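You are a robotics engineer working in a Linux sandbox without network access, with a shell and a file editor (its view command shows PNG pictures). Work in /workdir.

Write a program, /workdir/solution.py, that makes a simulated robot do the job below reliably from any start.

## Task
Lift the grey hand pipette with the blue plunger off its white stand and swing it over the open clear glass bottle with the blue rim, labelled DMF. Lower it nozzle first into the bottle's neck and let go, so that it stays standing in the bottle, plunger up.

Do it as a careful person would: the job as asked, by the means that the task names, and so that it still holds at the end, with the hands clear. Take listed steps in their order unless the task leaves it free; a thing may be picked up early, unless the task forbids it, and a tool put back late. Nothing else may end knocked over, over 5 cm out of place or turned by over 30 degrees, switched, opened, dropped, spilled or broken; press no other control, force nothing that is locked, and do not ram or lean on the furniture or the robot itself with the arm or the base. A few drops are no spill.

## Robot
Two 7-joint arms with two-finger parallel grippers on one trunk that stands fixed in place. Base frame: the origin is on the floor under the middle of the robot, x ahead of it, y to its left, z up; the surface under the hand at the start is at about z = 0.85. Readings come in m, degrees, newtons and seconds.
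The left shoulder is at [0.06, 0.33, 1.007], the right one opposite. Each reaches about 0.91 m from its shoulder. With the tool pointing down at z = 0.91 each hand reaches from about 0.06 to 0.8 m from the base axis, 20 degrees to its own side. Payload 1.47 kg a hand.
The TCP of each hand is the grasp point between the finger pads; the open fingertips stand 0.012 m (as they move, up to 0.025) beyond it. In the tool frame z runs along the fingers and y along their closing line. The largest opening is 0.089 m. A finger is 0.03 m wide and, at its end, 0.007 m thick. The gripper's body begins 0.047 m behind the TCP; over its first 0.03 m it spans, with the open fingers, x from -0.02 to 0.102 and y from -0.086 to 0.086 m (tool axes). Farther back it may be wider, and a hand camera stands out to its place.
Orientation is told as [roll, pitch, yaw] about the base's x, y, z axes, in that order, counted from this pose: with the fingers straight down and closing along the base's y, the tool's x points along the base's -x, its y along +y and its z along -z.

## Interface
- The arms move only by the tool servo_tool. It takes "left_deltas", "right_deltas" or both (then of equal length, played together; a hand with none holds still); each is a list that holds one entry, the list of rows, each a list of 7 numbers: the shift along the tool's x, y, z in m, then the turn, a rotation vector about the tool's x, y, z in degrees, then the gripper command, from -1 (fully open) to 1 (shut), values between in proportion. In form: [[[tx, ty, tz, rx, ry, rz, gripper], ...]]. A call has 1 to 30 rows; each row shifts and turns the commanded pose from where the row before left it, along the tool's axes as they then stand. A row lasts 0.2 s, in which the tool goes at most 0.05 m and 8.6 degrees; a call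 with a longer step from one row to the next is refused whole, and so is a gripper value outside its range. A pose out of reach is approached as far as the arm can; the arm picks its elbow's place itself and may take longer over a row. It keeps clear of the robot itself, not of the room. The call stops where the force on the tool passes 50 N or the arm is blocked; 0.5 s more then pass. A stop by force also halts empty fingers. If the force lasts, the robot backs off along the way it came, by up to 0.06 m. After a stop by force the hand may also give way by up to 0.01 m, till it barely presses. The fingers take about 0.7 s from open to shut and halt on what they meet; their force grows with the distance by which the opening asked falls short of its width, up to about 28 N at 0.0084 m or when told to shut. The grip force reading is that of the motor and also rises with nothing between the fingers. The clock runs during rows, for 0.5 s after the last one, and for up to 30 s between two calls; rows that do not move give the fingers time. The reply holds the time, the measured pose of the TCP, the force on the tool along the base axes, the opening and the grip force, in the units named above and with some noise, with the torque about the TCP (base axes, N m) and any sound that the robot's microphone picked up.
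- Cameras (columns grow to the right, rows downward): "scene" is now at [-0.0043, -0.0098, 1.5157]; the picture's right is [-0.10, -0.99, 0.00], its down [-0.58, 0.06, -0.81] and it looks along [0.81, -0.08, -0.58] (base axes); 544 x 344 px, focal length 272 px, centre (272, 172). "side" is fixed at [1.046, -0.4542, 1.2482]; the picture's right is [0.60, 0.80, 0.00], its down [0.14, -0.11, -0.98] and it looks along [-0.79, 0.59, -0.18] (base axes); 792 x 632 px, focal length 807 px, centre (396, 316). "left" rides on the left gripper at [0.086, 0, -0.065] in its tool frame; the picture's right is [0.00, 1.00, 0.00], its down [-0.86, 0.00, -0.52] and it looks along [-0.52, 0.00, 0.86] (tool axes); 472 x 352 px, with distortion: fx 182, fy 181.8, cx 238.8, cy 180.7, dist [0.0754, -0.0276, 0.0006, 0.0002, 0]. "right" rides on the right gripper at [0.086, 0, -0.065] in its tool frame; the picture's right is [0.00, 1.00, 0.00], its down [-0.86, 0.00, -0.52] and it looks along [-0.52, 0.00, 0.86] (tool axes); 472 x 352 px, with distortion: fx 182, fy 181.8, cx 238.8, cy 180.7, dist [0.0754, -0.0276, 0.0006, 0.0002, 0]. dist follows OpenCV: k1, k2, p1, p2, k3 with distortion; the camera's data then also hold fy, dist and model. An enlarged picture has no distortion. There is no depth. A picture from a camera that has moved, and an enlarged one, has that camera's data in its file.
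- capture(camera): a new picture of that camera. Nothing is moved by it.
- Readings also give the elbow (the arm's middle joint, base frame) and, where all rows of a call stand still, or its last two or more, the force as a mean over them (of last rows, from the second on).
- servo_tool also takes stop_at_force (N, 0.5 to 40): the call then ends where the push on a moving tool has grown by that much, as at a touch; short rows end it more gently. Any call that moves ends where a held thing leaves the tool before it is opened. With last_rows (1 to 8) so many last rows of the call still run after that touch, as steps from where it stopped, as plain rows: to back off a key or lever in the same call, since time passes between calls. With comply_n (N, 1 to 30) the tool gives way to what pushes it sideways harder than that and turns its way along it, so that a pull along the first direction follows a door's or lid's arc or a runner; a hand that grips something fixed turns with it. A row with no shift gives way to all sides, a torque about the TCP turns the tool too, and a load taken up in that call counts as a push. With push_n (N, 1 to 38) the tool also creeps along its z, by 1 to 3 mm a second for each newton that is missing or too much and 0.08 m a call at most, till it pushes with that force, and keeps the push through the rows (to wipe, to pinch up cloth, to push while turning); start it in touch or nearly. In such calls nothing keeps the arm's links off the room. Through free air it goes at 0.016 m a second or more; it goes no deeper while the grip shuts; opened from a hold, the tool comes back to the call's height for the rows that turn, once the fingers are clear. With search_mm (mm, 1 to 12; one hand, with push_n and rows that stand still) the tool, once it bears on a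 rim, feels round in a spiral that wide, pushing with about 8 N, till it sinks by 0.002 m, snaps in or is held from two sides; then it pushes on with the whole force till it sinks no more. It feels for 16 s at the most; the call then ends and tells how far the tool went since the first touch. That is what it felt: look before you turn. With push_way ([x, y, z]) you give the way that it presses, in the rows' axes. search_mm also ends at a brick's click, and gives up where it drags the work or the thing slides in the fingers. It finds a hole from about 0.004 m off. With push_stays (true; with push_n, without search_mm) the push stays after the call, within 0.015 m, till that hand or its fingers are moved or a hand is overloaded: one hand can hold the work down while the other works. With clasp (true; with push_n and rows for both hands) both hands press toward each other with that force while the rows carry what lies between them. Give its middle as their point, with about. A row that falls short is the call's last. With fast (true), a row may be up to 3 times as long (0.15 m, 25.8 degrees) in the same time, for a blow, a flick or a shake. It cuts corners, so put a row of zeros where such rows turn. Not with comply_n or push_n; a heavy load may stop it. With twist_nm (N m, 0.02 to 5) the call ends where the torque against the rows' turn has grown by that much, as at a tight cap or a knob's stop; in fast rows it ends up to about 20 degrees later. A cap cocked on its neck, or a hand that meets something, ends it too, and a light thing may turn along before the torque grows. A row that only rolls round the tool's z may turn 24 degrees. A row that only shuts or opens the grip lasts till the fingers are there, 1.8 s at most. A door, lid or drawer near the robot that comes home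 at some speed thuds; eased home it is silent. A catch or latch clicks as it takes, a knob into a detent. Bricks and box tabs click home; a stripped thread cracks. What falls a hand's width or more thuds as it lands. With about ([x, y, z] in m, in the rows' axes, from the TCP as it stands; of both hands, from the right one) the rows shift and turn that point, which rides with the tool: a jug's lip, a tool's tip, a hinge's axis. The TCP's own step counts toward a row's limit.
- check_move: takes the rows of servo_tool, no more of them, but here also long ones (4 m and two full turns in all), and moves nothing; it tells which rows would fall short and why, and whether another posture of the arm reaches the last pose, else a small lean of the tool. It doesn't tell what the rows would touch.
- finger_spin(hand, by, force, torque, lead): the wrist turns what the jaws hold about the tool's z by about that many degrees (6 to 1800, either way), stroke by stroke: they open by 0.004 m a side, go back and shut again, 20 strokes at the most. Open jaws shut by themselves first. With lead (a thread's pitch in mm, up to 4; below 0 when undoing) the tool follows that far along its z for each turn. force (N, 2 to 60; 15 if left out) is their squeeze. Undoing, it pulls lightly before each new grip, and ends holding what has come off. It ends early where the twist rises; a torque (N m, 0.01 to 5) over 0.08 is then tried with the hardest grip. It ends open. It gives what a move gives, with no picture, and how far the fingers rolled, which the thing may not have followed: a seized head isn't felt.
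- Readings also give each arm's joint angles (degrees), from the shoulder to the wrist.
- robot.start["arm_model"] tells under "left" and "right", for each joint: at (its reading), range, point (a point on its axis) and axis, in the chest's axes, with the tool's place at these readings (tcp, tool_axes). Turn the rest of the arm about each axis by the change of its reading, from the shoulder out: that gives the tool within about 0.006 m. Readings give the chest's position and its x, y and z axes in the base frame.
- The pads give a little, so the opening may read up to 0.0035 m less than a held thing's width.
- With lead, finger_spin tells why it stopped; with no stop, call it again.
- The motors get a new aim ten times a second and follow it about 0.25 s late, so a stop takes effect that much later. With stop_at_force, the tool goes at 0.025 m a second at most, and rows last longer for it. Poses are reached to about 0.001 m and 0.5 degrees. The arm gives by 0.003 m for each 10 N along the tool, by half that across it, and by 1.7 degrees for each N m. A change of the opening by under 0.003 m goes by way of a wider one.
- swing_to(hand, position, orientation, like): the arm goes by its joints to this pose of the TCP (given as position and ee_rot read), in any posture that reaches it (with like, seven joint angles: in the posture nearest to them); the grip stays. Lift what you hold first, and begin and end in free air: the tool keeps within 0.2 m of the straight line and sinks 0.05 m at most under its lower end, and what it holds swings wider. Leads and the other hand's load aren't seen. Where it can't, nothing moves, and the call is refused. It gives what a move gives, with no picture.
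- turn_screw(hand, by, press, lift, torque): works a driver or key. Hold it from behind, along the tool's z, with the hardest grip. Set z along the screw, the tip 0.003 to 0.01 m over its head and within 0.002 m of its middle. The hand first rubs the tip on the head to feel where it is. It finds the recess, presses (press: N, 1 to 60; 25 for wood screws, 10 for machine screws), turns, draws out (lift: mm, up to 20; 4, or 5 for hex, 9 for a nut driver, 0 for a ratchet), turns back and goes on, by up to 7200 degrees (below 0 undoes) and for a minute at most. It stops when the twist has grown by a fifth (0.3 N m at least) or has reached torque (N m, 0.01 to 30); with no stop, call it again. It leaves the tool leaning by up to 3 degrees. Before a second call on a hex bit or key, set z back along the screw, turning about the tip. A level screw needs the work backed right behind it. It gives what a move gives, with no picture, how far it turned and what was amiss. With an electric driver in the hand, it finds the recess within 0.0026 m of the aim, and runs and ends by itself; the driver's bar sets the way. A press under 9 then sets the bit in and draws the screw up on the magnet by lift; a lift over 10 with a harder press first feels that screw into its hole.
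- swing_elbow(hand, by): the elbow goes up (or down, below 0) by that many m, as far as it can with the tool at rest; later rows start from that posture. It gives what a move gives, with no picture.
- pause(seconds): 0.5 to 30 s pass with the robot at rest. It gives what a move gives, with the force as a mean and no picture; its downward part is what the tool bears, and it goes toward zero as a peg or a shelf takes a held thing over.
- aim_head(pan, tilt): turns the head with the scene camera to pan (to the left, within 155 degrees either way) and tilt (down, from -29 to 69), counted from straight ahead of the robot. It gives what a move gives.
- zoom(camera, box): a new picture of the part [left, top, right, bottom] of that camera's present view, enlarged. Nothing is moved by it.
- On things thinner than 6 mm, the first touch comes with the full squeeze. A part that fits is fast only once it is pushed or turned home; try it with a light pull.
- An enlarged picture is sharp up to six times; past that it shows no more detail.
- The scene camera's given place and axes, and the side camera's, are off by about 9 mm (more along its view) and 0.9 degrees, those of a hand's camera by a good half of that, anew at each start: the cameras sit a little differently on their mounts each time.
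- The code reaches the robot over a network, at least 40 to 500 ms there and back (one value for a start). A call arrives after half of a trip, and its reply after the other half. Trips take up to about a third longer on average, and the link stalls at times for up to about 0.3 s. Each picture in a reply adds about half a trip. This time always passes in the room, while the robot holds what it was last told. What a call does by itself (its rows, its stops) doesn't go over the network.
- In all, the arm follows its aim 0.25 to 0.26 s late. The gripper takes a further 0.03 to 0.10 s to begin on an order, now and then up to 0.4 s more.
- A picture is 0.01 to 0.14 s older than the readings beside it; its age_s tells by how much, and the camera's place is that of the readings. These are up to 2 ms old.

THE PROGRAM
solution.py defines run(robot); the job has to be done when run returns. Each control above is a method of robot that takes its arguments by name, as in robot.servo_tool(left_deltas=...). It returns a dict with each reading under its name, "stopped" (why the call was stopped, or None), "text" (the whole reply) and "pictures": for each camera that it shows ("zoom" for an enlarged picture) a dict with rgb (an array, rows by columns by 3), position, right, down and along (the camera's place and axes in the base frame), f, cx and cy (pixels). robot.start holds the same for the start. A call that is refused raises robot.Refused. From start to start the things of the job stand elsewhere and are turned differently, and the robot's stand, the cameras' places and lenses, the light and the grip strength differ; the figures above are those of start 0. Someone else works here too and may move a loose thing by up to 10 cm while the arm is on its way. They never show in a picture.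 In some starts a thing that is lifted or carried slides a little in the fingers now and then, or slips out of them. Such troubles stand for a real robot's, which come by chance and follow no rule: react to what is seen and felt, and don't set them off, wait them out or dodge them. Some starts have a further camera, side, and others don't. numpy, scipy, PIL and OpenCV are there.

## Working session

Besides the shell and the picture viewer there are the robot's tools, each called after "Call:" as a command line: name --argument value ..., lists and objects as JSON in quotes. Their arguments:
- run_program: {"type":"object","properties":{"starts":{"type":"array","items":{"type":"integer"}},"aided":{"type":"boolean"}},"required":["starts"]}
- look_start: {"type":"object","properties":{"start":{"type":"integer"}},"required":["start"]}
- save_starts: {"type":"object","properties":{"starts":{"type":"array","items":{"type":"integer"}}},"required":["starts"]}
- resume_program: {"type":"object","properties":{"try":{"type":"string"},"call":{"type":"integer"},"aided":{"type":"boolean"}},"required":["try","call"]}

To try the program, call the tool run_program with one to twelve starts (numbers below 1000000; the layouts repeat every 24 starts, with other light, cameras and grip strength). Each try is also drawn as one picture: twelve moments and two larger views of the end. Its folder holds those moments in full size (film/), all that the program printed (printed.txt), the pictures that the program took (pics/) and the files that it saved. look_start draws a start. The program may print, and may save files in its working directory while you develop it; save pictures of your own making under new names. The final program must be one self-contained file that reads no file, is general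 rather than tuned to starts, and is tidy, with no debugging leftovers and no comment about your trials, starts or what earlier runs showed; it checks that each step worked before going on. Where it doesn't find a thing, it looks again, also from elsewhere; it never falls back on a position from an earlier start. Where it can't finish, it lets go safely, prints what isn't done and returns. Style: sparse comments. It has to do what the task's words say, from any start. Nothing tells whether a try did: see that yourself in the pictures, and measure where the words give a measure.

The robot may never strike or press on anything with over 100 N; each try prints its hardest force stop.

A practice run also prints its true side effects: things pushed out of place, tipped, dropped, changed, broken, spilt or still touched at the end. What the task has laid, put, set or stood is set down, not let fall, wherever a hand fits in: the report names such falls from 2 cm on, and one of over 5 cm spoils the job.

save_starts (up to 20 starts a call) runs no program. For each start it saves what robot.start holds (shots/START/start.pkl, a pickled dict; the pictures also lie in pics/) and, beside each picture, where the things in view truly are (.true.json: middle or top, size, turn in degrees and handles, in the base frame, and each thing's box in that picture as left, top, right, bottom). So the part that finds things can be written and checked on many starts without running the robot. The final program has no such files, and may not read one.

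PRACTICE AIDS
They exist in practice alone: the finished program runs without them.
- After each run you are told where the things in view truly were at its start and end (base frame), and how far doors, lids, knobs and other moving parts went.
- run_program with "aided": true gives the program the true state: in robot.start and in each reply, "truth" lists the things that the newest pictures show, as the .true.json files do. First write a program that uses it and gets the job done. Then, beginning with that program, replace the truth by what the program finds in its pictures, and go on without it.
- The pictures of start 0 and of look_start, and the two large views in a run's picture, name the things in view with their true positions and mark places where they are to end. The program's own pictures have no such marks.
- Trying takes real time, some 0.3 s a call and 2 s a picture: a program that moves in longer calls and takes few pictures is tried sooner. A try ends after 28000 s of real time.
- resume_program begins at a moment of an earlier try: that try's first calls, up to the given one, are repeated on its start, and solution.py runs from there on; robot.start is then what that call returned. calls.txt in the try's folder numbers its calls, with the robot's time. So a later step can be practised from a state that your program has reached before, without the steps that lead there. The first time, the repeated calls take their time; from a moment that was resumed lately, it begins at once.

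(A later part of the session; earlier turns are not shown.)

View /workdir/pics/m.png

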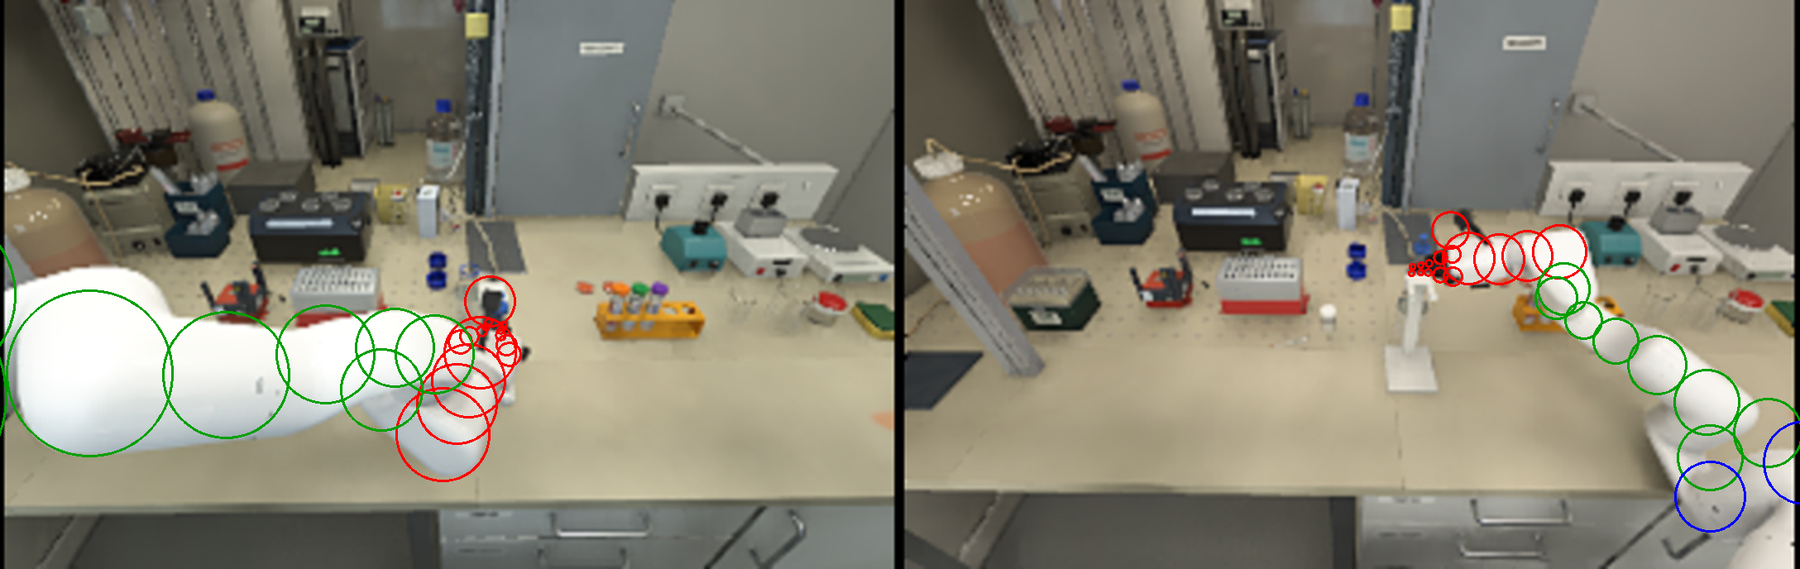

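```bash
cd /workdir && ls && cat build.sh && cat src/a_head.py src/b_vis.py
```

```text
__pycache__
ba.pkl
ba.py
build.sh
core.py
cs.py
dat.py
e1.py
e2.py
e3.py
fitik.py
kin.py
lib.py
meas.py
mont.py
ov.py
pics
pl.py
plan.py
ps.pkl
ps.py
runs
shots
solution.py
src
start0
summ.py
t1.py
tp.py
tv.py
tv2.py
v2.py
vis.py
#!/bin/bash
cd /workdir
if [ "$1" = clean ]; then cat src/[a-e]_*.py | grep -v '^ *note(' > solution.py; else cat src/[a-e]_*.py src/z_dev.py $1 > solution.py; fi
cat src/[a-e]_*.py > core.py; echo 'def note(*a): pass' >> core.py
python -m py_compile solution.py
"""Takes the hand pipette off its stand and leaves it standing in the open DMF bottle."""

import cv2
import numpy as np
from scipy.ndimage import gaussian_filter1d, map_coordinates
from scipy.optimize import least_squares
from scipy.spatial.transform import Rotation

UP = np.array([0.0, 0.0, 1.0])
BENCH = 0.85

# Labware, in m. The pipette's place is the middle of its collar's underside.
FORK_HEIGHT = 0.2145
RIM_HEIGHT = 0.142
PIPETTE_LENGTH = 0.171
BODY_WIDTH = 0.021

# The fingers hold the body from the side, under the fork.
TILT = 15.0
BITE = 0.012
GRIP_BELOW = 0.039
FULL_WIDTH = 0.089
APPROACH_WIDTH = 0.045
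RELEASE_WIDTH = 0.058
CARRY_HEIGHT = BENCH + 0.39

# Joint angles to set out from; they are the same for both arms.
POSTURES = np.radians([[64, -45, -14, 131, -55, 49, 55], [40, -43, 0, 134, -36, 38, 43],
                       [88, -51, -24, 130, -70, 64, 63], [2, -50, 25, 135, 12, 32, 8]])


class Setback(Exception):
    """A step did not work."""


def unit(v):
    return v / np.linalg.norm(v, axis=-1, keepdims=True)


def turn(rotvec):
    return Rotation.from_rotvec(rotvec).as_matrix()


def heading(yaw):
    y = np.radians(yaw)
    return np.stack([np.cos(y), np.sin(y), np.zeros_like(y)], axis=-1)


def fingertip(width):
    """How far the fingertips stand beyond the TCP at this opening."""
    return np.sqrt(0.055 ** 2 - (width / 2 - 0.009) ** 2) - 0.030


# ---------------------------------------------------------------- seeing

def circle(radius, z, n=72):
    return radius * heading(np.arange(n) * 360 / n) + z * UP


def disc(radius, low, high, fillet):
    rings = []
    for a in np.radians([0, 22, 45, 68, 90]):
        r, dz = radius - fillet * (1 - np.cos(a)), fillet * (1 - np.sin(a))
        rings += [circle(r, low + dz), circle(r, high - dz)]
    return np.vstack(rings)


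def camera_pose(picture):
    return np.array(picture["position"]), np.c_[picture["right"], picture["down"], picture["along"]]


class View:
    """An undistorted picture with the pose of its camera."""

    def __init__(self, picture, position, axes):
        self.f = picture["f"]
        self.centre = np.array([picture["cx"], picture["cy"]]) - 0.5
        self.position, self.axes = position, axes
        r, g, b = np.moveaxis(cv2.GaussianBlur(picture["rgb"].astype(np.float32), (0, 0), 0.7), 2, 0)
        self.light = (r + g + b) / 3
        self.chroma = b - (r + g) / 2
        strength = (b - np.maximum(r, g)) / (b + 20)
        # The loose screw caps are a deeper, redder blue than collar and rim.
        self.blue = ((strength > 0.2) & (g - r > 0.18 * (b - r))).astype(np.uint8)

    def project(self, points):
        d = (points - self.position) @ self.axes
        return self.centre + self.f * d[..., :2] / d[..., 2:]

    def on_level(self, pixel, z):
        ray = self.axes @ np.r_[(pixel - self.centre) / self.f, 1.0]
        return self.position + ray * (z - self.position[2]) / min(ray[2], -1e-3)

    @staticmethod
    def sample(image, pixels):
        return map_coordinates(image, [pixels[..., 1], pixels[..., 0]], order=1, cval=np.nan)

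    def edges(self, image, pixels, normals, reach, step):
        """Where the image drops most along each normal, and whether it drops by `step`."""
        t = np.arange(-reach - 3, reach + 3.01, 0.5)
        values = self.sample(image, pixels[:, None] + t[None, :, None] * normals[:, None])
        drop = -np.nan_to_num(gaussian_filter1d(values, 1.5, axis=1, order=1))
        k = 6 + drop[:, 6:-6].argmax(axis=1)
        i = np.arange(len(k))
        a, b, c = drop[i, k - 1], drop[i, k], drop[i, k + 1]
        shift = t[k] + np.clip(0.25 * (a - c) / np.minimum(a - 2 * b + c, -1e-6), -0.5, 0.5)
        return pixels + shift[:, None] * normals, values[i, k - 6] - values[i, k + 6] > step


class Shape:
    """A blue thing made of convex parts, with a round hole or without."""

    def __init__(self, parts, hole=None):
        self.parts, self.hole = parts, hole

    def template(self, view, place, axes):
        polygons = [cv2.convexHull(view.project(place + p @ axes.T).astype(np.float32))[:, 0]
                    for p in self.parts]
        low, high = np.vstack(polygons).min(axis=0), np.vstack(polygons).max(axis=0)
        band = max(2, int(0.14 * (high - low).max()))
        corner = np.floor(low) - band - 1
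        inside = np.zeros(tuple((high - corner + band + 2).astype(int))[::-1], np.uint8)
        for p in polygons:
            cv2.fillPoly(inside, [np.round((p - corner) * 16).astype(np.int32)], 1, shift=4)
        around = cv2.dilate(inside, np.ones((2 * band + 1,) * 2, np.uint8))
        if self.hole is not None:
            p = view.project(place + self.hole @ axes.T)
            cv2.fillPoly(inside, [np.round((p - corner) * 16).astype(np.int32)], 0, shift=4)
        around = around - inside
        weights = inside / max(inside.sum(), 1) - 1.5 * around / around.sum()
        return weights.astype(np.float32), corner

    def search(self, view, z, axes=np.eye(3)):
        """Scores up to 1 and places at height z where the picture shows this shape, best first."""
        _, _, stats, middles = cv2.connectedComponentsWithStats(view.blue)
        found = []
        for (x, y, w, h, area), middle in zip(stats[1:], middles[1:]):
            place = view.on_level(middle, z)
            depth = (place - view.position) @ view.axes[:, 2]
            if not 0.045 < depth < 1.5 or area < 4e-5 * (view.f / depth) ** 2:
                continue
            weights, corner = self.template(view, place, axes)
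            pad = max(weights.shape)
            window = np.pad(view.blue, pad)[y:y + h + 2 * pad, x:x + w + 2 * pad]
            match = cv2.matchTemplate(window.astype(np.float32), weights, cv2.TM_CCORR)
            _, score, _, best = cv2.minMaxLoc(match)
            shift = np.array(best) + [x - pad, y - pad] - corner
            found.append((score, view.on_level(view.project(place) + shift, z)))
        return sorted(found, key=lambda f: -f[0])

    def outline(self, view, place, axes):
        normals = circle(1, 0, 40)[:, :2]
        points = [p[(view.project(place + p @ axes.T) @ normals.T).argmax(axis=0)] for p in self.parts]
        outward = [normals] * len(points)
        if self.hole is not None:
            uv = view.project(place + self.hole @ axes.T)
            points.append(self.hole[(uv @ normals.T).argmax(axis=0)])
            outward.append(-normals)
        return np.vstack(points), np.vstack(outward)

    def fit(self, view, place, axes=np.eye(3), sink=0.02, lean=1e-5):
        """Fits the outline to the picture; height and lean give way by about `sink` and `lean`.

        Returns the place, the axes and the share of the outline that was met."""
        spread = np.array([0.02, 0.02, sink, lean, lean])
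        x = np.zeros(5)

        def placed(x):
            return place + x[:3], axes @ turn([x[3], x[4], 0])

        def misfit(x, points, seen, normals):
            p, a = placed(x)
            return ((view.project(p + points @ a.T) - seen) * normals).sum(axis=1)

        scale = view.f / np.linalg.norm(place - view.position)
        for reach in (0.003, 0.002, 0.001, 0.0006):
            p, a = placed(x)
            points, normals = self.outline(view, p, a)
            seen, ok = view.edges(view.chroma, view.project(p + points @ a.T), normals,
                                  max(2.0, reach * scale), 22)
            if ok.sum() < 12:
                return place, axes, 0.0
            data = points[ok], seen[ok], normals[ok]
            x = least_squares(lambda x: np.r_[misfit(x, *data), x / spread], x,
                              loss="soft_l1", f_scale=0.6, x_scale=spread).x
        met = (np.abs(misfit(x, *data)) < max(1.0, 0.0004 * scale)).sum() / len(points)
        return *placed(x), met


HEAD = Shape([disc(0.01664, 0.0, 0.01105, 0.0021), disc(0.00826, 0.0273, 0.03324, 0.0019)])
RIM = Shape([disc(0.02215, -0.00285, 0.0, 0.0003)], hole=circle(0.01787, 0.0))


def finger_lines(width):
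    """Points on the fingers' visible edges in the tool frame, with their tangents."""
    tip, rows = fingertip(width), []
    for side in (-1, 1):
        y = side * width / 2
        rows += [[x, y, tip - 0.0007, side, 0, 0] for x in np.linspace(-0.009, 0.009, 8)]
        rows += [[-0.0154, y, tip - d, 0, 0, side] for d in np.linspace(0.006, 0.026, 8)]
        rows += [[0.015, y + side * d, tip - 0.0018, 0, 1, 0] for d in np.linspace(0.003, 0.0056, 4)]
    rows = np.array(rows)
    return rows[:, :3], rows[:, 3:]


def fit_mount(shots, position, axes):
    """The hand camera's true place on the tool, from pictures of the fingers.

    `shots` pairs each picture with its opening. Also returns the share of edges met."""
    spread = np.r_[[0.005] * 3, [np.radians(0.5)] * 3]
    views = [(View(picture, position, axes), *finger_lines(width)) for picture, width in shots]

    def misfit(x, data):
        out = []
        for view, points, seen, normals in data:
            view.position, view.axes = position + x[:3], turn(x[3:]) @ axes
            out.append(((view.project(points) - seen) * normals).sum(axis=1))
        return np.concatenate(out)

    x = np.zeros(6)
    for reach in (0.016, 0.008, 0.003, 0.001):
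        data = []
        for view, points, tangents in views:
            view.position, view.axes = position + x[:3], turn(x[3:]) @ axes
            uv = view.project(points)
            along = unit(view.project(points + 1e-4 * tangents) - uv)
            normals = np.c_[along[:, 1], -along[:, 0]]
            dark = -view.light if reach < 0.002 else -80 * np.log(view.light + 20)
            seen, ok = view.edges(dark, uv, normals, reach * view.f / 0.12, 25)
            data.append((view, points[ok], seen[ok], normals[ok]))
        x = least_squares(lambda x: np.r_[misfit(x, data), x / spread], x,
                          loss="soft_l1", f_scale=0.7, x_scale=spread).x
    met = (np.abs(misfit(x, data)) < 1.5).sum() / sum(len(v[1]) for v in views)
    return position + x[:3], turn(x[3:]) @ axes, met


def plate_yaw(view, stand):
    """The way into the fork, from the white foot plate under it, and the share of its edge met."""
    s = np.linspace(-0.8, 0.8, 12)
    one = np.ones_like(s)
    square = np.vstack([np.c_[one, s], np.c_[-one, s], np.c_[s, one], np.c_[s, -one]])
    outward = np.trunc(square)
    yaws = np.arange(-89.0, 90.0)
    ahead, left = heading(yaws)[:, None], heading(yaws + 90)[:, None]
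    whiteness = []
    for margin in (-0.004, 0.006):
        xy = square * [0.06, 0.05] + margin * outward
        points = stand - (FORK_HEIGHT - 0.008) * UP + xy[:, :1] * ahead + xy[:, 1:] * left
        whiteness.append(view.sample(view.chroma / (view.light + 20), view.project(points)))
    met = np.clip(np.nan_to_num(whiteness[0] - whiteness[1]) / 0.06, 0, 1).mean(axis=1)
    met = gaussian_filter1d(met, 3, mode="wrap")
    return yaws[met.argmax()], met.max()
```

```bash
cd /workdir && cat src/c_plan.py src/d_robot.py
```

```text
# ---------------------------------------------------------------- planning

def tool_axes(yaw, tilt):
    """Tool axes with the fingers toward `yaw` and dipped by `tilt`, the camera on top."""
    yaw, tilt = np.broadcast_arrays(yaw, np.radians(tilt))
    cos, sin = np.cos(tilt)[..., None], np.sin(tilt)[..., None]
    x, z = sin * heading(yaw) + cos * UP, cos * heading(yaw) - sin * UP
    return np.stack([x, np.cross(z, x), z], axis=-1)


def pose(point, yaw, tilt=TILT):
    """The grasp point, yaw and tilt in one row, or in one row for each of many."""
    out = np.empty(np.broadcast_shapes(np.shape(point)[:-1], np.shape(yaw)) + (5,))
    out[..., :3], out[..., 3], out[..., 4] = point, yaw, tilt
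    return out


def at_height(poses, z):
    poses = poses.copy()
    poses[..., 2] = z
    return poses


def tcp_of(poses):
    axes = tool_axes(poses[..., 3], poses[..., 4])
    return poses[..., :3] - BITE * axes[..., 2], axes


def between(a, b, step, angle):
    d = np.abs(b - a)
    n = max(np.linalg.norm(d[..., :3], axis=-1).max() / step, d[..., 3:].sum(axis=-1).max() / angle)
    return np.linspace(a, b, int(n) + 2)[1:]


def fetch_route(stand, facing, yaw):
    """Three poses to look from, the grasp, and the way over the fork's lips and up."""
    grasp, ahead = stand - GRIP_BELOW * UP, heading(yaw)
    out = pose(grasp - 0.054 * heading(facing) + 0.018 * UP, yaw)
    return [pose(grasp - 0.125 * ahead + 0.18 * UP, yaw, 20), pose(grasp - 0.11 * ahead + 0.05 * UP, yaw),
            pose(grasp - 0.06 * ahead + 0.012 * UP, yaw), pose(grasp, yaw),
            pose(grasp + 0.005 * UP, yaw), out, at_height(out, CARRY_HEIGHT)]


def delivery_route(rim, yaw, tilt=TILT):
    """Over the bottle, down till the fingers nearly touch its rim, back and up."""
    low = rim + (0.003 + 0.015 * np.cos(np.radians(tilt)) + 0.013 * np.sin(np.radians(tilt))) * UP
    down, back = pose(low, yaw, tilt), pose(low - 0.06 * tool_axes(yaw, tilt)[..., 2], yaw, tilt)
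    return [at_height(down, CARRY_HEIGHT), down, back, at_height(back, CARRY_HEIGHT)]


def room_boxes(stand):
    """Obstacles as middle, yaw and half sizes: mast, bench, and the labware beyond the stand."""
    return [(np.zeros(3), 0.0, [0.04, 0.04, 1.6]), (np.zeros(3), 0.0, [2, 2, BENCH + 0.01]),
            (np.array([stand[0] + 1.05, 0, 0]), 0.0, [1, 2, BENCH + 0.125])]


def stand_box(stand, facing):
    return stand + 0.011 * heading(facing) - 0.11 * UP, facing, [0.035, 0.023, 0.115]


def bottle_box(rim):
    return rim - 0.07 * UP, 0.0, [0.025, 0.025, 0.07]


class Arm:
    """Kinematics of one arm, for many postures at a time."""

    def __init__(self, start, hand):
        model, self.side = start["arm_model"][hand], 1 if hand == "left" else -1
        chest, origin = np.array(start["chest axes"]), np.array(start["chest position"])
        self.zero, self.limits = np.radians(model["at"]), np.radians(model["range"])
        self.limits[3, 1] = np.radians(170)  # folded further, the wrist nears the shoulder
        self.points = np.array(model["point"]) @ chest + origin
        self.axes = unit(np.array(model["axis"]) @ chest)
        self.tcp = np.array(model["tcp"]) @ chest + origin
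        self.tool = (np.array(model["tool_axes"]) @ chest).T

    def forward(self, q):
        r, t = np.tile(np.eye(3), (len(q), 1, 1)), np.zeros((len(q), 3))
        points, axes = [], []
        for point, axis, angle in zip(self.points, self.axes, (q - self.zero).T):
            points.append(r @ point + t)
            axes.append(r @ axis)
            r = r @ turn(angle[:, None] * axis)
            t = points[-1] - r @ point
        return r @ self.tcp + t, r @ self.tool, np.stack(points, axis=1), np.stack(axes, axis=1)

    def solve(self, q, poses):
        """The postures that the servo finds from `q` on, and whether they reach the poses."""
        goal, goal_axes = tcp_of(poses)
        for _ in range(4):
            tcp, tool, points, axes = self.forward(q)
            twist = Rotation.from_matrix(goal_axes @ tool.swapaxes(1, 2)).as_rotvec()
            error = np.c_[goal - tcp, 0.3 * twist]
            jt = np.concatenate([np.cross(axes, tcp[:, None] - points), 0.3 * axes], axis=2)
            step = (jt @ np.linalg.solve(jt.swapaxes(1, 2) @ jt + 1e-4 * np.eye(6), error[..., None]))[..., 0]
            q = q + step / np.maximum(1, np.abs(step).max(axis=1, keepdims=True) / 0.3)
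        return q, np.linalg.norm(error, axis=1) < 0.001

    def balls(self, q, width):
        """Centres and radii of balls that cover the arm from the elbow on."""
        tcp, tool, points, axes = self.forward(q)
        finger = [(0.002, 0.018, 0.006), (0.002, 0.0, 0.006), (0.005, -0.016, 0.008),
                  (0.019, -0.04, 0.015), (0.027, -0.063, 0.018)]
        body = [(0.08, 0, -0.07, 0.035), (0.01, 0, -0.095, 0.05), (0, 0, -0.15, 0.048),
                (0, 0, -0.2, 0.048), (0, 0, -0.255, 0.05)]
        hand = np.array([(0, side * (width / 2 + y), z, r) for y, z, r in finger for side in (-1, 1)] + body)
        # From the wrist back along the forearm, and out along the axes of wrist and elbow.
        links = np.array([(0, -0.03, 0, 0.045), (0, 0.055, 0, 0.04), (0.06, 0.06, 0, 0.035), (0.12, 0.04, 0, 0.04),
                          (0.18, 0, 0, 0.047), (0.26, 0, 0, 0.05), (0.33, 0, 0.075, 0.052), (0.33, 0, -0.02, 0.05)])
        elbow = points[:, 3:4] + np.array([[-0.06], [0.075]]) * self.side * axes[:, 3:4]
        centres = [tcp[:, None] + hand[:, :3] @ tool.swapaxes(1, 2),
                   points[:, 4:5] + self.side * links[:, :3] @ axes[:, [4, 5, 3]], elbow]
        return np.concatenate(centres, axis=1), np.r_[hand[:, 3], links[:, 3], 0.052, 0.052]

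    def follow(self, q, route, boxes, width):
        """The last postures along these routes, and the least room that each leaves (below 0: no way)."""
        room = np.full(len(q), 0.025)
        for a, b in zip(route, route[1:]):
            for poses in between(a, b, 0.04, 12):
                q, reached = self.solve(q, poses)
                slack = np.minimum(q - self.limits[:, 0], self.limits[:, 1] - q).min(axis=1)
                room = np.minimum(room, np.where(reached, 0.1 * slack, -1))
                centres, radii = self.balls(q, width)
                for middle, yaw, half in boxes:
                    beyond = np.maximum(np.abs((centres - middle) @ turn(np.radians(yaw) * UP)) - half, 0)
                    room = np.minimum(room, (np.linalg.norm(beyond, axis=2) - radii).min(axis=1))
        return q, room

    def plan_delivery(self, q, starts, boxes, rim, tilt=TILT):
        """For each posture, the merit of the best way to the bottle (below 0: none) and its yaw."""
        yaws = np.arange(-120.0, 121.0, 10.0)
        q, starts, yaw = q.repeat(len(yaws), 0), starts.repeat(len(yaws), 0), np.tile(yaws, len(q))
        _, room = self.follow(q, [starts] + delivery_route(rim, yaw, tilt), boxes, RELEASE_WIDTH)
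        merit = np.where(room > 0.003, room + 0.005 - 2e-5 * np.abs(yaw - starts[:, 3]), -1).reshape(-1, len(yaws))
        return merit.max(axis=1) + 2e-4 * (merit > 0).sum(axis=1), yaws[merit.argmax(axis=1)]

    def plan_fetch(self, postures, start, stand, facing, rim):
        """The merit of the best way to do it all (below 0: none), its posture and its grasp yaw."""
        q, yaw = postures.repeat(3, 0), np.tile(facing + np.array([-18.0, 0.0, 18.0]), len(postures))
        route = [np.tile(start, (len(q), 1))] + fetch_route(stand, facing, yaw)
        q, room = self.follow(q, route, room_boxes(stand) + [bottle_box(rim)], APPROACH_WIDTH)
        merit, _ = self.plan_delivery(q, route[-1], room_boxes(stand) + [stand_box(stand, facing)], rim)
        merit = np.where((room > 0.003) & (merit > 0), merit + room - 5e-5 * np.abs(yaw - facing), -1)
        best = merit.argmax()
        return merit[best], postures[best // 3], yaw[best]


# ---------------------------------------------------------------- the robot

class Link:
    """The robot with its latest readings."""

    def __init__(self, robot):
        self.robot, self.readings = robot, dict(robot.start)

    def call(self, control, **arguments):
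        try:
            reply = getattr(self.robot, control)(**arguments)
        except self.robot.Refused as refusal:
            raise Setback(f"{control} was refused: {refusal}") from None
        self.readings.update(reply)
        return reply


class Camera:
    """A camera that zooms in on places."""

    def __init__(self, link, name):
        self.link, self.name = link, name
        self.lens = link.robot.start["pictures"][name]
        self.shift, self.twist = np.zeros(3), np.eye(3)
        self.calibrated = False

    def given_pose(self):
        return camera_pose(self.lens)

    def zoom(self, box):
        return self.link.call("zoom", camera=self.name, box=[int(v) for v in box])["pictures"]["zoom"]

    def look(self, point, half):
        """An enlarged view of what lies within `half` of the point; None where that is out of view."""
        position, axes = self.given_pose()
        x, y, depth = ((point - position) @ axes - self.shift) @ self.twist
        height, width = self.lens["rgb"].shape[:2]
        if depth < 0.03:
            return None
        middle = np.array([self.lens["cx"], self.lens["cy"]]) + self.lens["f"] * np.array([x, y]) / depth
        if not (0 < middle[0] < width and 0 < middle[1] < height):
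            return None
        size = np.clip(self.lens["f"] * half / depth, height / 12, height / 2) * np.array([width / height, 1])
        middle = np.clip(middle, size, [width, height] - size)
        picture = self.zoom([*(middle - size), *(middle + size)])
        position, axes = camera_pose(picture)
        return View(picture, position + axes @ self.shift, axes @ self.twist)

    def find(self, shape, around, half, sink=0.02):
        """The shape's place within about `half` of `around` and at that height, or None."""
        view = self.look(around, half)
        for score, place in shape.search(view, around[2])[:3] if view else []:
            if score < 0.2 or np.linalg.norm(place - around) > 2 * half:
                continue
            close = view if half < 0.07 else self.look(place, 0.05)
            for score, exact in shape.search(close, around[2])[:2] if close else []:
                exact, _, met = shape.fit(close, exact, sink=sink)
                note("find", self.name, shape is RIM, half, score, met, exact)
                if score > 0.25 and met > 0.45 and np.linalg.norm(exact - place) < 0.08:
                    return exact
        return None


class Head(Camera):
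    def aim(self, pan, tilt):
        self.link.call("aim_head", pan=pan, tilt=tilt)
        self.lens = self.link.call("capture", camera=self.name)["pictures"][self.name]


class Hand(Camera):
    """An arm with its gripper and camera."""

    def __init__(self, link, name):
        super().__init__(link, name)
        self.side = 1 if name == "left" else -1
        self.arm = Arm(link.robot.start, name)
        self.command = -1.0
        self.mount = self.on_tool(self.lens)
        self.parking, self.parked = pose([0.28, 0.45 * self.side, 1.27], 180.0, 90.0), None
        self.staging = pose([0.43, 0.1 * self.side, 1.25], -15.0 * self.side, 30.0)

    def read(self, what):
        return np.array(self.link.readings[f"{self.name}_{what}"])

    def tool(self):
        axes = Rotation.from_euler("xyz", self.read("ee_rot"), degrees=True).as_matrix() * [-1, 1, -1]
        return self.read("position"), axes

    def on_tool(self, picture):
        (tcp, axes), (position, camera_axes) = self.tool(), camera_pose(picture)
        return axes.T @ (position - tcp), axes.T @ camera_axes

    def given_pose(self):
        tcp, axes = self.tool()
        return tcp + axes @ self.mount[0], axes @ self.mount[1]

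    def pose(self):
        tcp, axes = self.tool()
        return pose(tcp + BITE * axes[:, 2], np.degrees(np.arctan2(axes[0, 1], -axes[1, 1])),
                    np.degrees(np.arctan2(-axes[2, 2], axes[2, 0])))

    def posture(self):
        return np.radians(self.read("joint angles"))[None]

    def holds(self):
        return self.command == 1 and abs(self.read("grip_width") - BODY_WIDTH) < 0.004

    def servo(self, rows, **options):
        return self.link.call("servo_tool", **{f"{self.name}_deltas": [rows]}, **options)["stopped"]

    def grip(self, width):
        self.command = float(1 - 2 * width / FULL_WIDTH)
        self.servo([[0.0] * 6 + [self.command]] * 2)

    def glide(self, goal, step, **options):
        """Goes straight toward the pose. Returns how far from it the hand ends."""
        start, (tcp, axes), rows = self.pose(), self.tool(), []
        start[3] += 360 * round((goal[3] - start[3]) / 360)
        for next_tcp, next_axes in zip(*tcp_of(between(start, goal, step, 6))):
            twist = Rotation.from_matrix(axes.T @ next_axes).as_rotvec(degrees=True)
            rows.append(np.r_[(next_tcp - tcp) @ axes, twist, self.command].tolist())
            tcp, axes = next_tcp, next_axes
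        rows += [[0.0] * 6 + [self.command]] * 2
        for first in range(0, len(rows), 30):
            if self.servo(rows[first:first + 30], **options):
                break
        return np.linalg.norm(self.pose()[:3] - goal[:3])

    def move(self, goal, step=0.035, within=0.005):
        held = self.holds()
        for _ in range(2):
            off = self.glide(goal, step)
            if held and not self.holds():
                raise Setback("the pipette slipped out of the fingers")
            if off < within or self.link.readings["stopped"]:
                break
        if off > 0.01:
            raise Setback(f"the {self.name} hand stopped {off:.3f} m short")

    def swing(self, goal, posture):
        tcp, axes = tcp_of(goal)
        angles = Rotation.from_matrix(axes * [-1, 1, -1]).as_euler("xyz", degrees=True)
        self.link.call("swing_to", hand=self.name, position=tcp.tolist(), orientation=angles.tolist(),
                       like=np.degrees(posture).tolist())
        if np.linalg.norm(self.pose()[:3] - goal[:3]) > 0.02:
            raise Setback(f"the {self.name} arm did not finish its swing")

    def park(self):
        """Takes the hand out of the head's view and the other arm's way."""
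        if self.parked is None:
            self.command = 0.8
            self.move(self.parking, 0.045)
            self.parked = self.posture()[0]
        elif np.linalg.norm(self.pose()[:3] - self.parking[:3]) > 0.05:
            self.swing(self.parking, self.parked)

    def calibrate(self):
        """Finds how the camera really sits on the hand from its view of the fingers."""
        shots = []
        for width, span in ((FULL_WIDTH, 0.72), (APPROACH_WIDTH, 0.5)):
            self.grip(width)
            middle = np.array([self.lens["cx"], self.lens["cy"] + 0.36 * self.lens["f"]])
            size = span * self.lens["f"] * np.array([1, 0.72])
            shots.append((self.zoom([*(middle - size), *(middle + size)]), float(self.read("grip_width"))))
        self.mount = self.on_tool(shots[-1][0])
        position, axes, met = fit_mount(shots, *self.mount)
        note("calibrate", met, (position - self.mount[0]) * 1e3)
        if met > 0.8:
            self.shift, self.twist = (position - self.mount[0]) @ self.mount[1], self.mount[1].T @ axes
            self.calibrated = True
```

```bash
cd /workdir && cat src/e_job.py src/z_dev.py tp.py pl.py
```

```text
# ---------------------------------------------------------------- the job

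class Job:
    def __init__(self, robot):
        self.link = Link(robot)
        self.head = Head(self.link, "scene")
        self.hands = [Hand(self.link, "left"), Hand(self.link, "right")]
        self.hand = None
        self.stand = self.rim = None
        self.facing = 0.0

    def holding(self):
        return self.hand is not None and self.hand.holds()

    def scan(self, shape, height):
        """Looks over the bench with every camera. Returns the rough place, or None."""
        for y in (0.0, 0.35, -0.35):
            for camera in (self.head, *self.hands):
                place = camera.find(shape, np.array([0.65, y, BENCH + height]), 0.22)
                if place is not None:
                    return np.r_[place[:2], BENCH + height]
        return None

    def survey(self):
        for hand in self.hands:
            hand.park()
        self.hand = None
        self.head.aim(0, 38)
        self.stand, self.rim = self.scan(HEAD, FORK_HEIGHT), self.scan(RIM, RIM_HEIGHT)
        if self.stand is None or self.rim is None:
            raise Setback("the pipette or the bottle was not found")

    def choose_arm(self):
        """Brings up the arm that does the job with the most room. Returns the grasp yaw and whether it swung."""
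        things = self.stand, self.facing, self.rim
        plans = [hand.arm.plan_fetch(POSTURES, hand.staging, *things) for hand in self.hands]
        best = int(plans[1][0] > plans[0][0] + 0.003)
        merit, posture, yaw = plans[best]
        note("plans", [(round(float(p[0]), 4), int(np.degrees(p[1][0]).round()), float(p[2])) for p in plans])
        if self.hand is not None:
            stay, _, stay_yaw = self.hand.arm.plan_fetch(self.hand.posture(), self.hand.pose(), *things)
            note("stay", stay, stay_yaw)
            if stay > max(0, merit - 0.012):
                return stay_yaw, False
        if merit < 0:
            self.stand = None
            raise Setback("neither arm can take the pipette to the bottle")
        if self.hand is not None:
            self.hand.move(self.hand.staging)
        self.hands[1 - best].park()
        self.hand = self.hands[best]
        self.hand.swing(self.hand.staging, posture)
        return yaw, True

    def study(self, yaw):
        """Measures stand and bottle from above the stand's front."""
        hand = self.hand
        hand.move(fetch_route(self.stand, self.facing, yaw)[0])
        if not hand.calibrated:
            hand.calibrate()
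        hand.grip(APPROACH_WIDTH)
        self.stand = hand.find(HEAD, self.stand, 0.15)
        if self.stand is None:
            raise Setback("the pipette was not seen on its stand")
        facing, met = plate_yaw(hand.look(self.stand - 0.2 * UP, 0.12), self.stand)
        note("facing", facing, met)
        if met > 0.6:
            self.facing = facing
        rim = hand.find(RIM, self.rim, 0.14, sink=0.002)
        if rim is not None:
            self.rim = rim

    def take(self):
        yaw, _ = self.choose_arm()
        for _ in range(3):
            self.study(yaw)
            yaw, swung = self.choose_arm()
            if not swung:
                break
        else:
            raise Setback("no arm suits the stand and the bottle")
        hand = self.hand
        for stage, step, within in ((1, 0.035, 0.005), (2, 0.025, 0.003), (3, 0.012, 0.0012)):
            hand.move(fetch_route(self.stand, self.facing, yaw)[stage], step, within)
            stand = hand.find(HEAD, self.stand, 0.05)
            if stand is None or np.linalg.norm(stand - self.stand) > 0.006:
                raise Setback("the pipette is not where it was")
            self.stand = stand
        *_, grasp, lifted, out, up = fetch_route(self.stand, self.facing, yaw)
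        hand.grip(0)
        try:
            if not hand.holds():
                raise Setback("the fingers did not close on the pipette")
            hand.move(lifted, within=0.0015)
            if self.inspect()[0][2] + hand.pose()[2] < self.stand[2] + 0.003:
                raise Setback("the pipette did not come up with the fingers")
        except Setback:
            hand.glide(grasp, 0.01)
            hand.grip(APPROACH_WIDTH)
            raise
        hand.move(out, 0.015)
        hand.move(up)

    def inspect(self):
        """The held pipette's collar as an offset from the grasp point, and its axis."""
        hand = self.hand
        grasp = hand.pose()[:3]
        view = hand.look(grasp + (GRIP_BELOW + 0.005) * UP, 0.042)
        found = [f for slid in (0, 0.008, 0.016, 0.024) for f in HEAD.search(view, grasp[2] + GRIP_BELOW - slid)]
        if found:
            score, collar = max(found, key=lambda f: f[0])
            collar, axes, met = HEAD.fit(view, collar, lean=0.2)
            note("inspect", score, met, (collar - grasp) * 1e3, np.degrees(axes[:2, 2]))
            if met > 0.5:
                return collar - grasp, axes[:, 2]
        raise Setback("the pipette was not seen in the fingers")

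    def seek_bottle(self):
        """Finds the bottle anew while the pipette is carried."""
        hand = self.hand
        for side in (0, 1, -1):
            if side:
                hand.move(pose([max(0.43, self.rim[0] - 0.22), self.rim[1] + 0.12 * side, CARRY_HEIGHT], 0.0))
            for camera in (hand, self.head, self.hands[hand is self.hands[0]]):
                rim = camera.find(RIM, self.rim, 0.14, sink=0.002 if camera.calibrated else 0.02)
                if rim is not None:
                    self.rim = np.r_[rim[:2], self.rim[2]]
                    return
        raise Setback("the bottle was not found")

    def confirm_bottle(self, within):
        rim = self.hand.find(RIM, self.rim, 0.05, sink=0.001)
        if rim is None:
            self.hand.move(at_height(self.hand.pose(), CARRY_HEIGHT))
            self.seek_bottle()
            raise Setback("the bottle is not where it was")
        shift, self.rim = np.linalg.norm(rim - self.rim), rim
        if shift > within:
            raise Setback("the bottle is not where it was")

    def put(self):
        hand = self.hand
        rim = hand.find(RIM, self.rim, 0.14, sink=0.002)
        if rim is not None:
            self.rim = rim
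        boxes = room_boxes(self.stand) + [stand_box(self.stand, self.facing)]
        (merit,), (yaw,) = hand.arm.plan_delivery(hand.posture(), hand.pose()[None], boxes, self.rim)
        note("delivery", merit, yaw)
        if merit < 0:
            raise Setback("the bottle is out of reach")
        hand.move(delivery_route(self.rim, yaw)[0])
        self.confirm_bottle(0.012)
        self.inspect()
        hand.move(at_height(delivery_route(self.rim, yaw)[0], self.rim[2] + 0.17), 0.025, 0.003)
        self.confirm_bottle(0.004)
        _, down, back, up = delivery_route(self.rim, yaw)
        hand.glide(at_height(down, self.rim[2] + 0.10), 0.015, stop_at_force=4)
        self.confirm_bottle(0.004)
        self.inspect()
        if hand.glide(down, 0.01, stop_at_force=4) > 0.008:
            raise Setback("the pipette did not go in")
        hand.grip(0.025)
        hand.grip(RELEASE_WIDTH)
        hand.move(back, 0.012)
        view = hand.look(self.rim + 0.03 * UP, 0.06)
        for score, collar in HEAD.search(view, self.rim[2] + 0.034)[:1]:
            collar, axes, met = HEAD.fit(view, collar, lean=0.3)
            note("end", score, met, (collar - self.rim) * 1e3, np.degrees(axes[:2, 2]))
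        hand.move(up)

    def withdraw(self):
        hand = self.hand
        if hand is None or hand.pose()[2] > CARRY_HEIGHT - 0.01:
            return
        if not hand.holds() and hand.pose()[2] < BENCH + 0.3:
            hand.grip(APPROACH_WIDTH)
            back = hand.pose()
            back[:3] -= 0.06 * hand.tool()[1][:, 2]
            hand.move(back, 0.015)
        hand.move(at_height(hand.pose(), CARRY_HEIGHT))

    def run(self):
        for _ in range(4):
            try:
                self.withdraw()
                if not self.holding():
                    if self.stand is None or self.rim is None:
                        self.survey()
                    self.take()
                self.put()
                return
            except Setback as setback:
                print(f"Setback: {setback}.")
        print("Not done.")


def run(robot):
    Job(robot).run()


# ---- development wrapper
_LOG = open("log.txt", "w")
np.set_printoptions(precision=4, suppress=True, linewidth=220)


def note(*a):
    print("   #", *[round(float(x), 3) if isinstance(x, (float, np.floating)) else x for x in a], file=_LOG, flush=True)


_call = Link.call
_n = [0]


def _logged(self, control, **k):
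    try:
        r = _call(self, control, **k)
    except Setback as e:
        print("REFUSED", e, file=_LOG, flush=True)
        raise
    _n[0] += 1
    h = k.get("hand") or ("left" if "left_deltas" in k else "right" if "right_deltas" in k else None)
    o = f"{_n[0]} t={r.get('clock')} {control} "
    if h and control != "check_move":
        o += f"{h[0]} {r.get(h+'_position')} {r.get(h+'_ee_rot')} q{np.round(r.get(h+'_joint angles')).astype(int).tolist()} F{r.get(h+'_contact_force')} w{r.get(h+'_grip_width')} {r.get(h+'_finger_force')} {r.get('stopped') or ''}"
        o += " ".join(f" {a}={b}" for a, b in r.items() if "sound" in a or "micro" in a or "hear" in a)
    else:
        o += str(k)[:80]
    T = {t["name"]: t for t in r.get("truth", [])}
    if r.get("pictures"):
        o += " ".join(f" {n.split()[-1]}{T[n]['centre']}{T[n].get('tilt')}" for n in ("hand pipette", "glass bottle", "pipette stand") if n in T)
    print(o, file=_LOG, flush=True)
    if r.get("stopped"):
        print("   TEXT", r["text"][:600].replace("\n", " | "), file=_LOG, flush=True)
    return r


Link.call = _logged
_init = Setback.__init__
Setback.__init__ = lambda s, *a: (note("SETBACK", *a), _init(s, *a))[1]
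from core import *
from pl import LAY,st
import time
A=[Arm(st,h) for h in('left','right')]
for n,(S,B) in enumerate(LAY):
    t=time.time()
    print(n,[(lambda p:(round(float(p[0]),4),int(np.degrees(p[1][0])),int(p[2])))(a.plan_fetch(POSTURES,pose([.43,.1*s,1.25],-15.*s,30.),np.r_[S,1.0645],0.,np.r_[B,.992])) for a,s in zip(A,(1,-1))],round(time.time()-t,1))
import numpy as np,pickle,glob,json,time
from kin import *
np.set_printoptions(precision=3,suppress=True,linewidth=200)
LAY=[]
for s in range(24):
    T={}
    for f in glob.glob(f'shots/{s}/pics/*.true.json'):
        for t in json.load(open(f))['things']: T[t['name']]=t
    LAY.append((np.array((T.get('pipette stand') or T.get('hand pipette') or {'centre':[.55,-.17]})['centre'][:2]),np.array(T['glass bottle']['centre'][:2])))
st=pickle.load(open('shots/0/start.pkl','rb'))
def follow(a,q,poses):
    p0,r0=a.fk(q)[:2];Q=[]
    for p,r in poses:
        rv=Rot.from_matrix(r0.T@r).as_rotvec();n=int(max(1,np.ceil(np.linalg.norm(p-p0)/.04),np.ceil(np.linalg.norm(rv)/.14)))
        for k in range(1,n+1):
            q,ok=a.ik(p0+(p-p0)*k/n,r0@Rot.from_rotvec(rv*k/n).as_matrix(),q,12)
            if not ok: return None
            Q.append(q)
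        p0,r0=p,r
    return Q
def spheres(a,q,w):
    t,R,P,A=a.fk(q);h=w/2
    L=np.array([[0,s*(h+dy),z,r] for s in(-1,1) for dy,z,r in((-.004,.015,.013),(.0,-.005,.013),(.014,-.03,.02),(.023,-.06,.022))]+[[0,0,-.09,.055],[0,0,-.14,.05],[0,0,-.2,.05],[.07,0,-.08,.04]])
    C=np.vstack([t+L[:,:3]@R.T,P[4]+np.linspace(0,1,5)[:,None]*(P[3]-P[4])])
    return C,np.r_[L[:,3],[.055]*5]
def room(a,Q,w,S):
    c=1;low=2;jm=999
    for q in Q:
        C,r=spheres(a,q,w);d=np.maximum(np.abs(C-[S[0]+.011,S[1],.96])-[.035,.023,.109],0)
        c=min(c,(np.linalg.norm(d,axis=1)-r).min());low=min(low,(C[:,2]-r)[8:].min());jm=min(jm,np.degrees(np.minimum(q-a.rng[:,0],a.rng[:,1]-q)).min())
    return c,low,jm
if __name__=='__main__':
  for TH in (12,):
   for name,like in (('A',[91,-22,-22,106,119,-62,-114]),('B',[70,-22,-22,106,-60,60,50]),('C',[70,-22,-22,106,-10,10,20])):
    print(TH,name)
    for k,(S,B) in enumerate(LAY):
        if k not in (0,1,2,4,5,7,11,13,16,17,23): continue
        o=f'{k:2d}'
        for h,sg in(('left',1),('right',-1)):
            a=Arm(st,h);q0,ok=a.ik(np.array([.42,.1*sg,1.25]),tool(-15*sg,30),np.radians(like))
            if k==0: print(h,ok,np.degrees(q0).round())
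            best=None
            for gy in (-18*sg,):
                R=tool(gy,TH);G=np.r_[S,1.027]-R[:,2]*.012
                Q1=follow(a,q0,[(G-R[:,2]*.11+[0,0,.15],R),(G-R[:,2]*.07,R),(G,R),(G+[-.052,0,.006],R),(G+[-.052,0,.21],R)])
                if Q1 is None: continue
                _,l1,j1=room(a,Q1,.05,S)
                for by in np.arange(-100,31,10)*sg:
                    R=tool(by,TH);G=np.r_[B,1.013]-R[:,2]*.012
                    Q=follow(a,Q1[-1],[(G+[0,0,.22],R),(G,R),(G-R[:,2]*.08,R)])
                    if Q is None: continue
                    c,l,j=room(a,Q[-8:],.06,S);j=min(j,room(a,Q,.06,S)[2]);sc=min(c,.04)+min(j,20)*.001+min(l,.99)-abs(by-gy)*1e-4
                    if best is None or sc>best[0]: best=(sc,by,c,l,j,l1,j1)
            o+='  | '+(' none'.ljust(48) if best is None else 'yaw %4d c %.3f low %.3f j %3d ; low %.3f j %3d'%best[1:])
        print(o)
```

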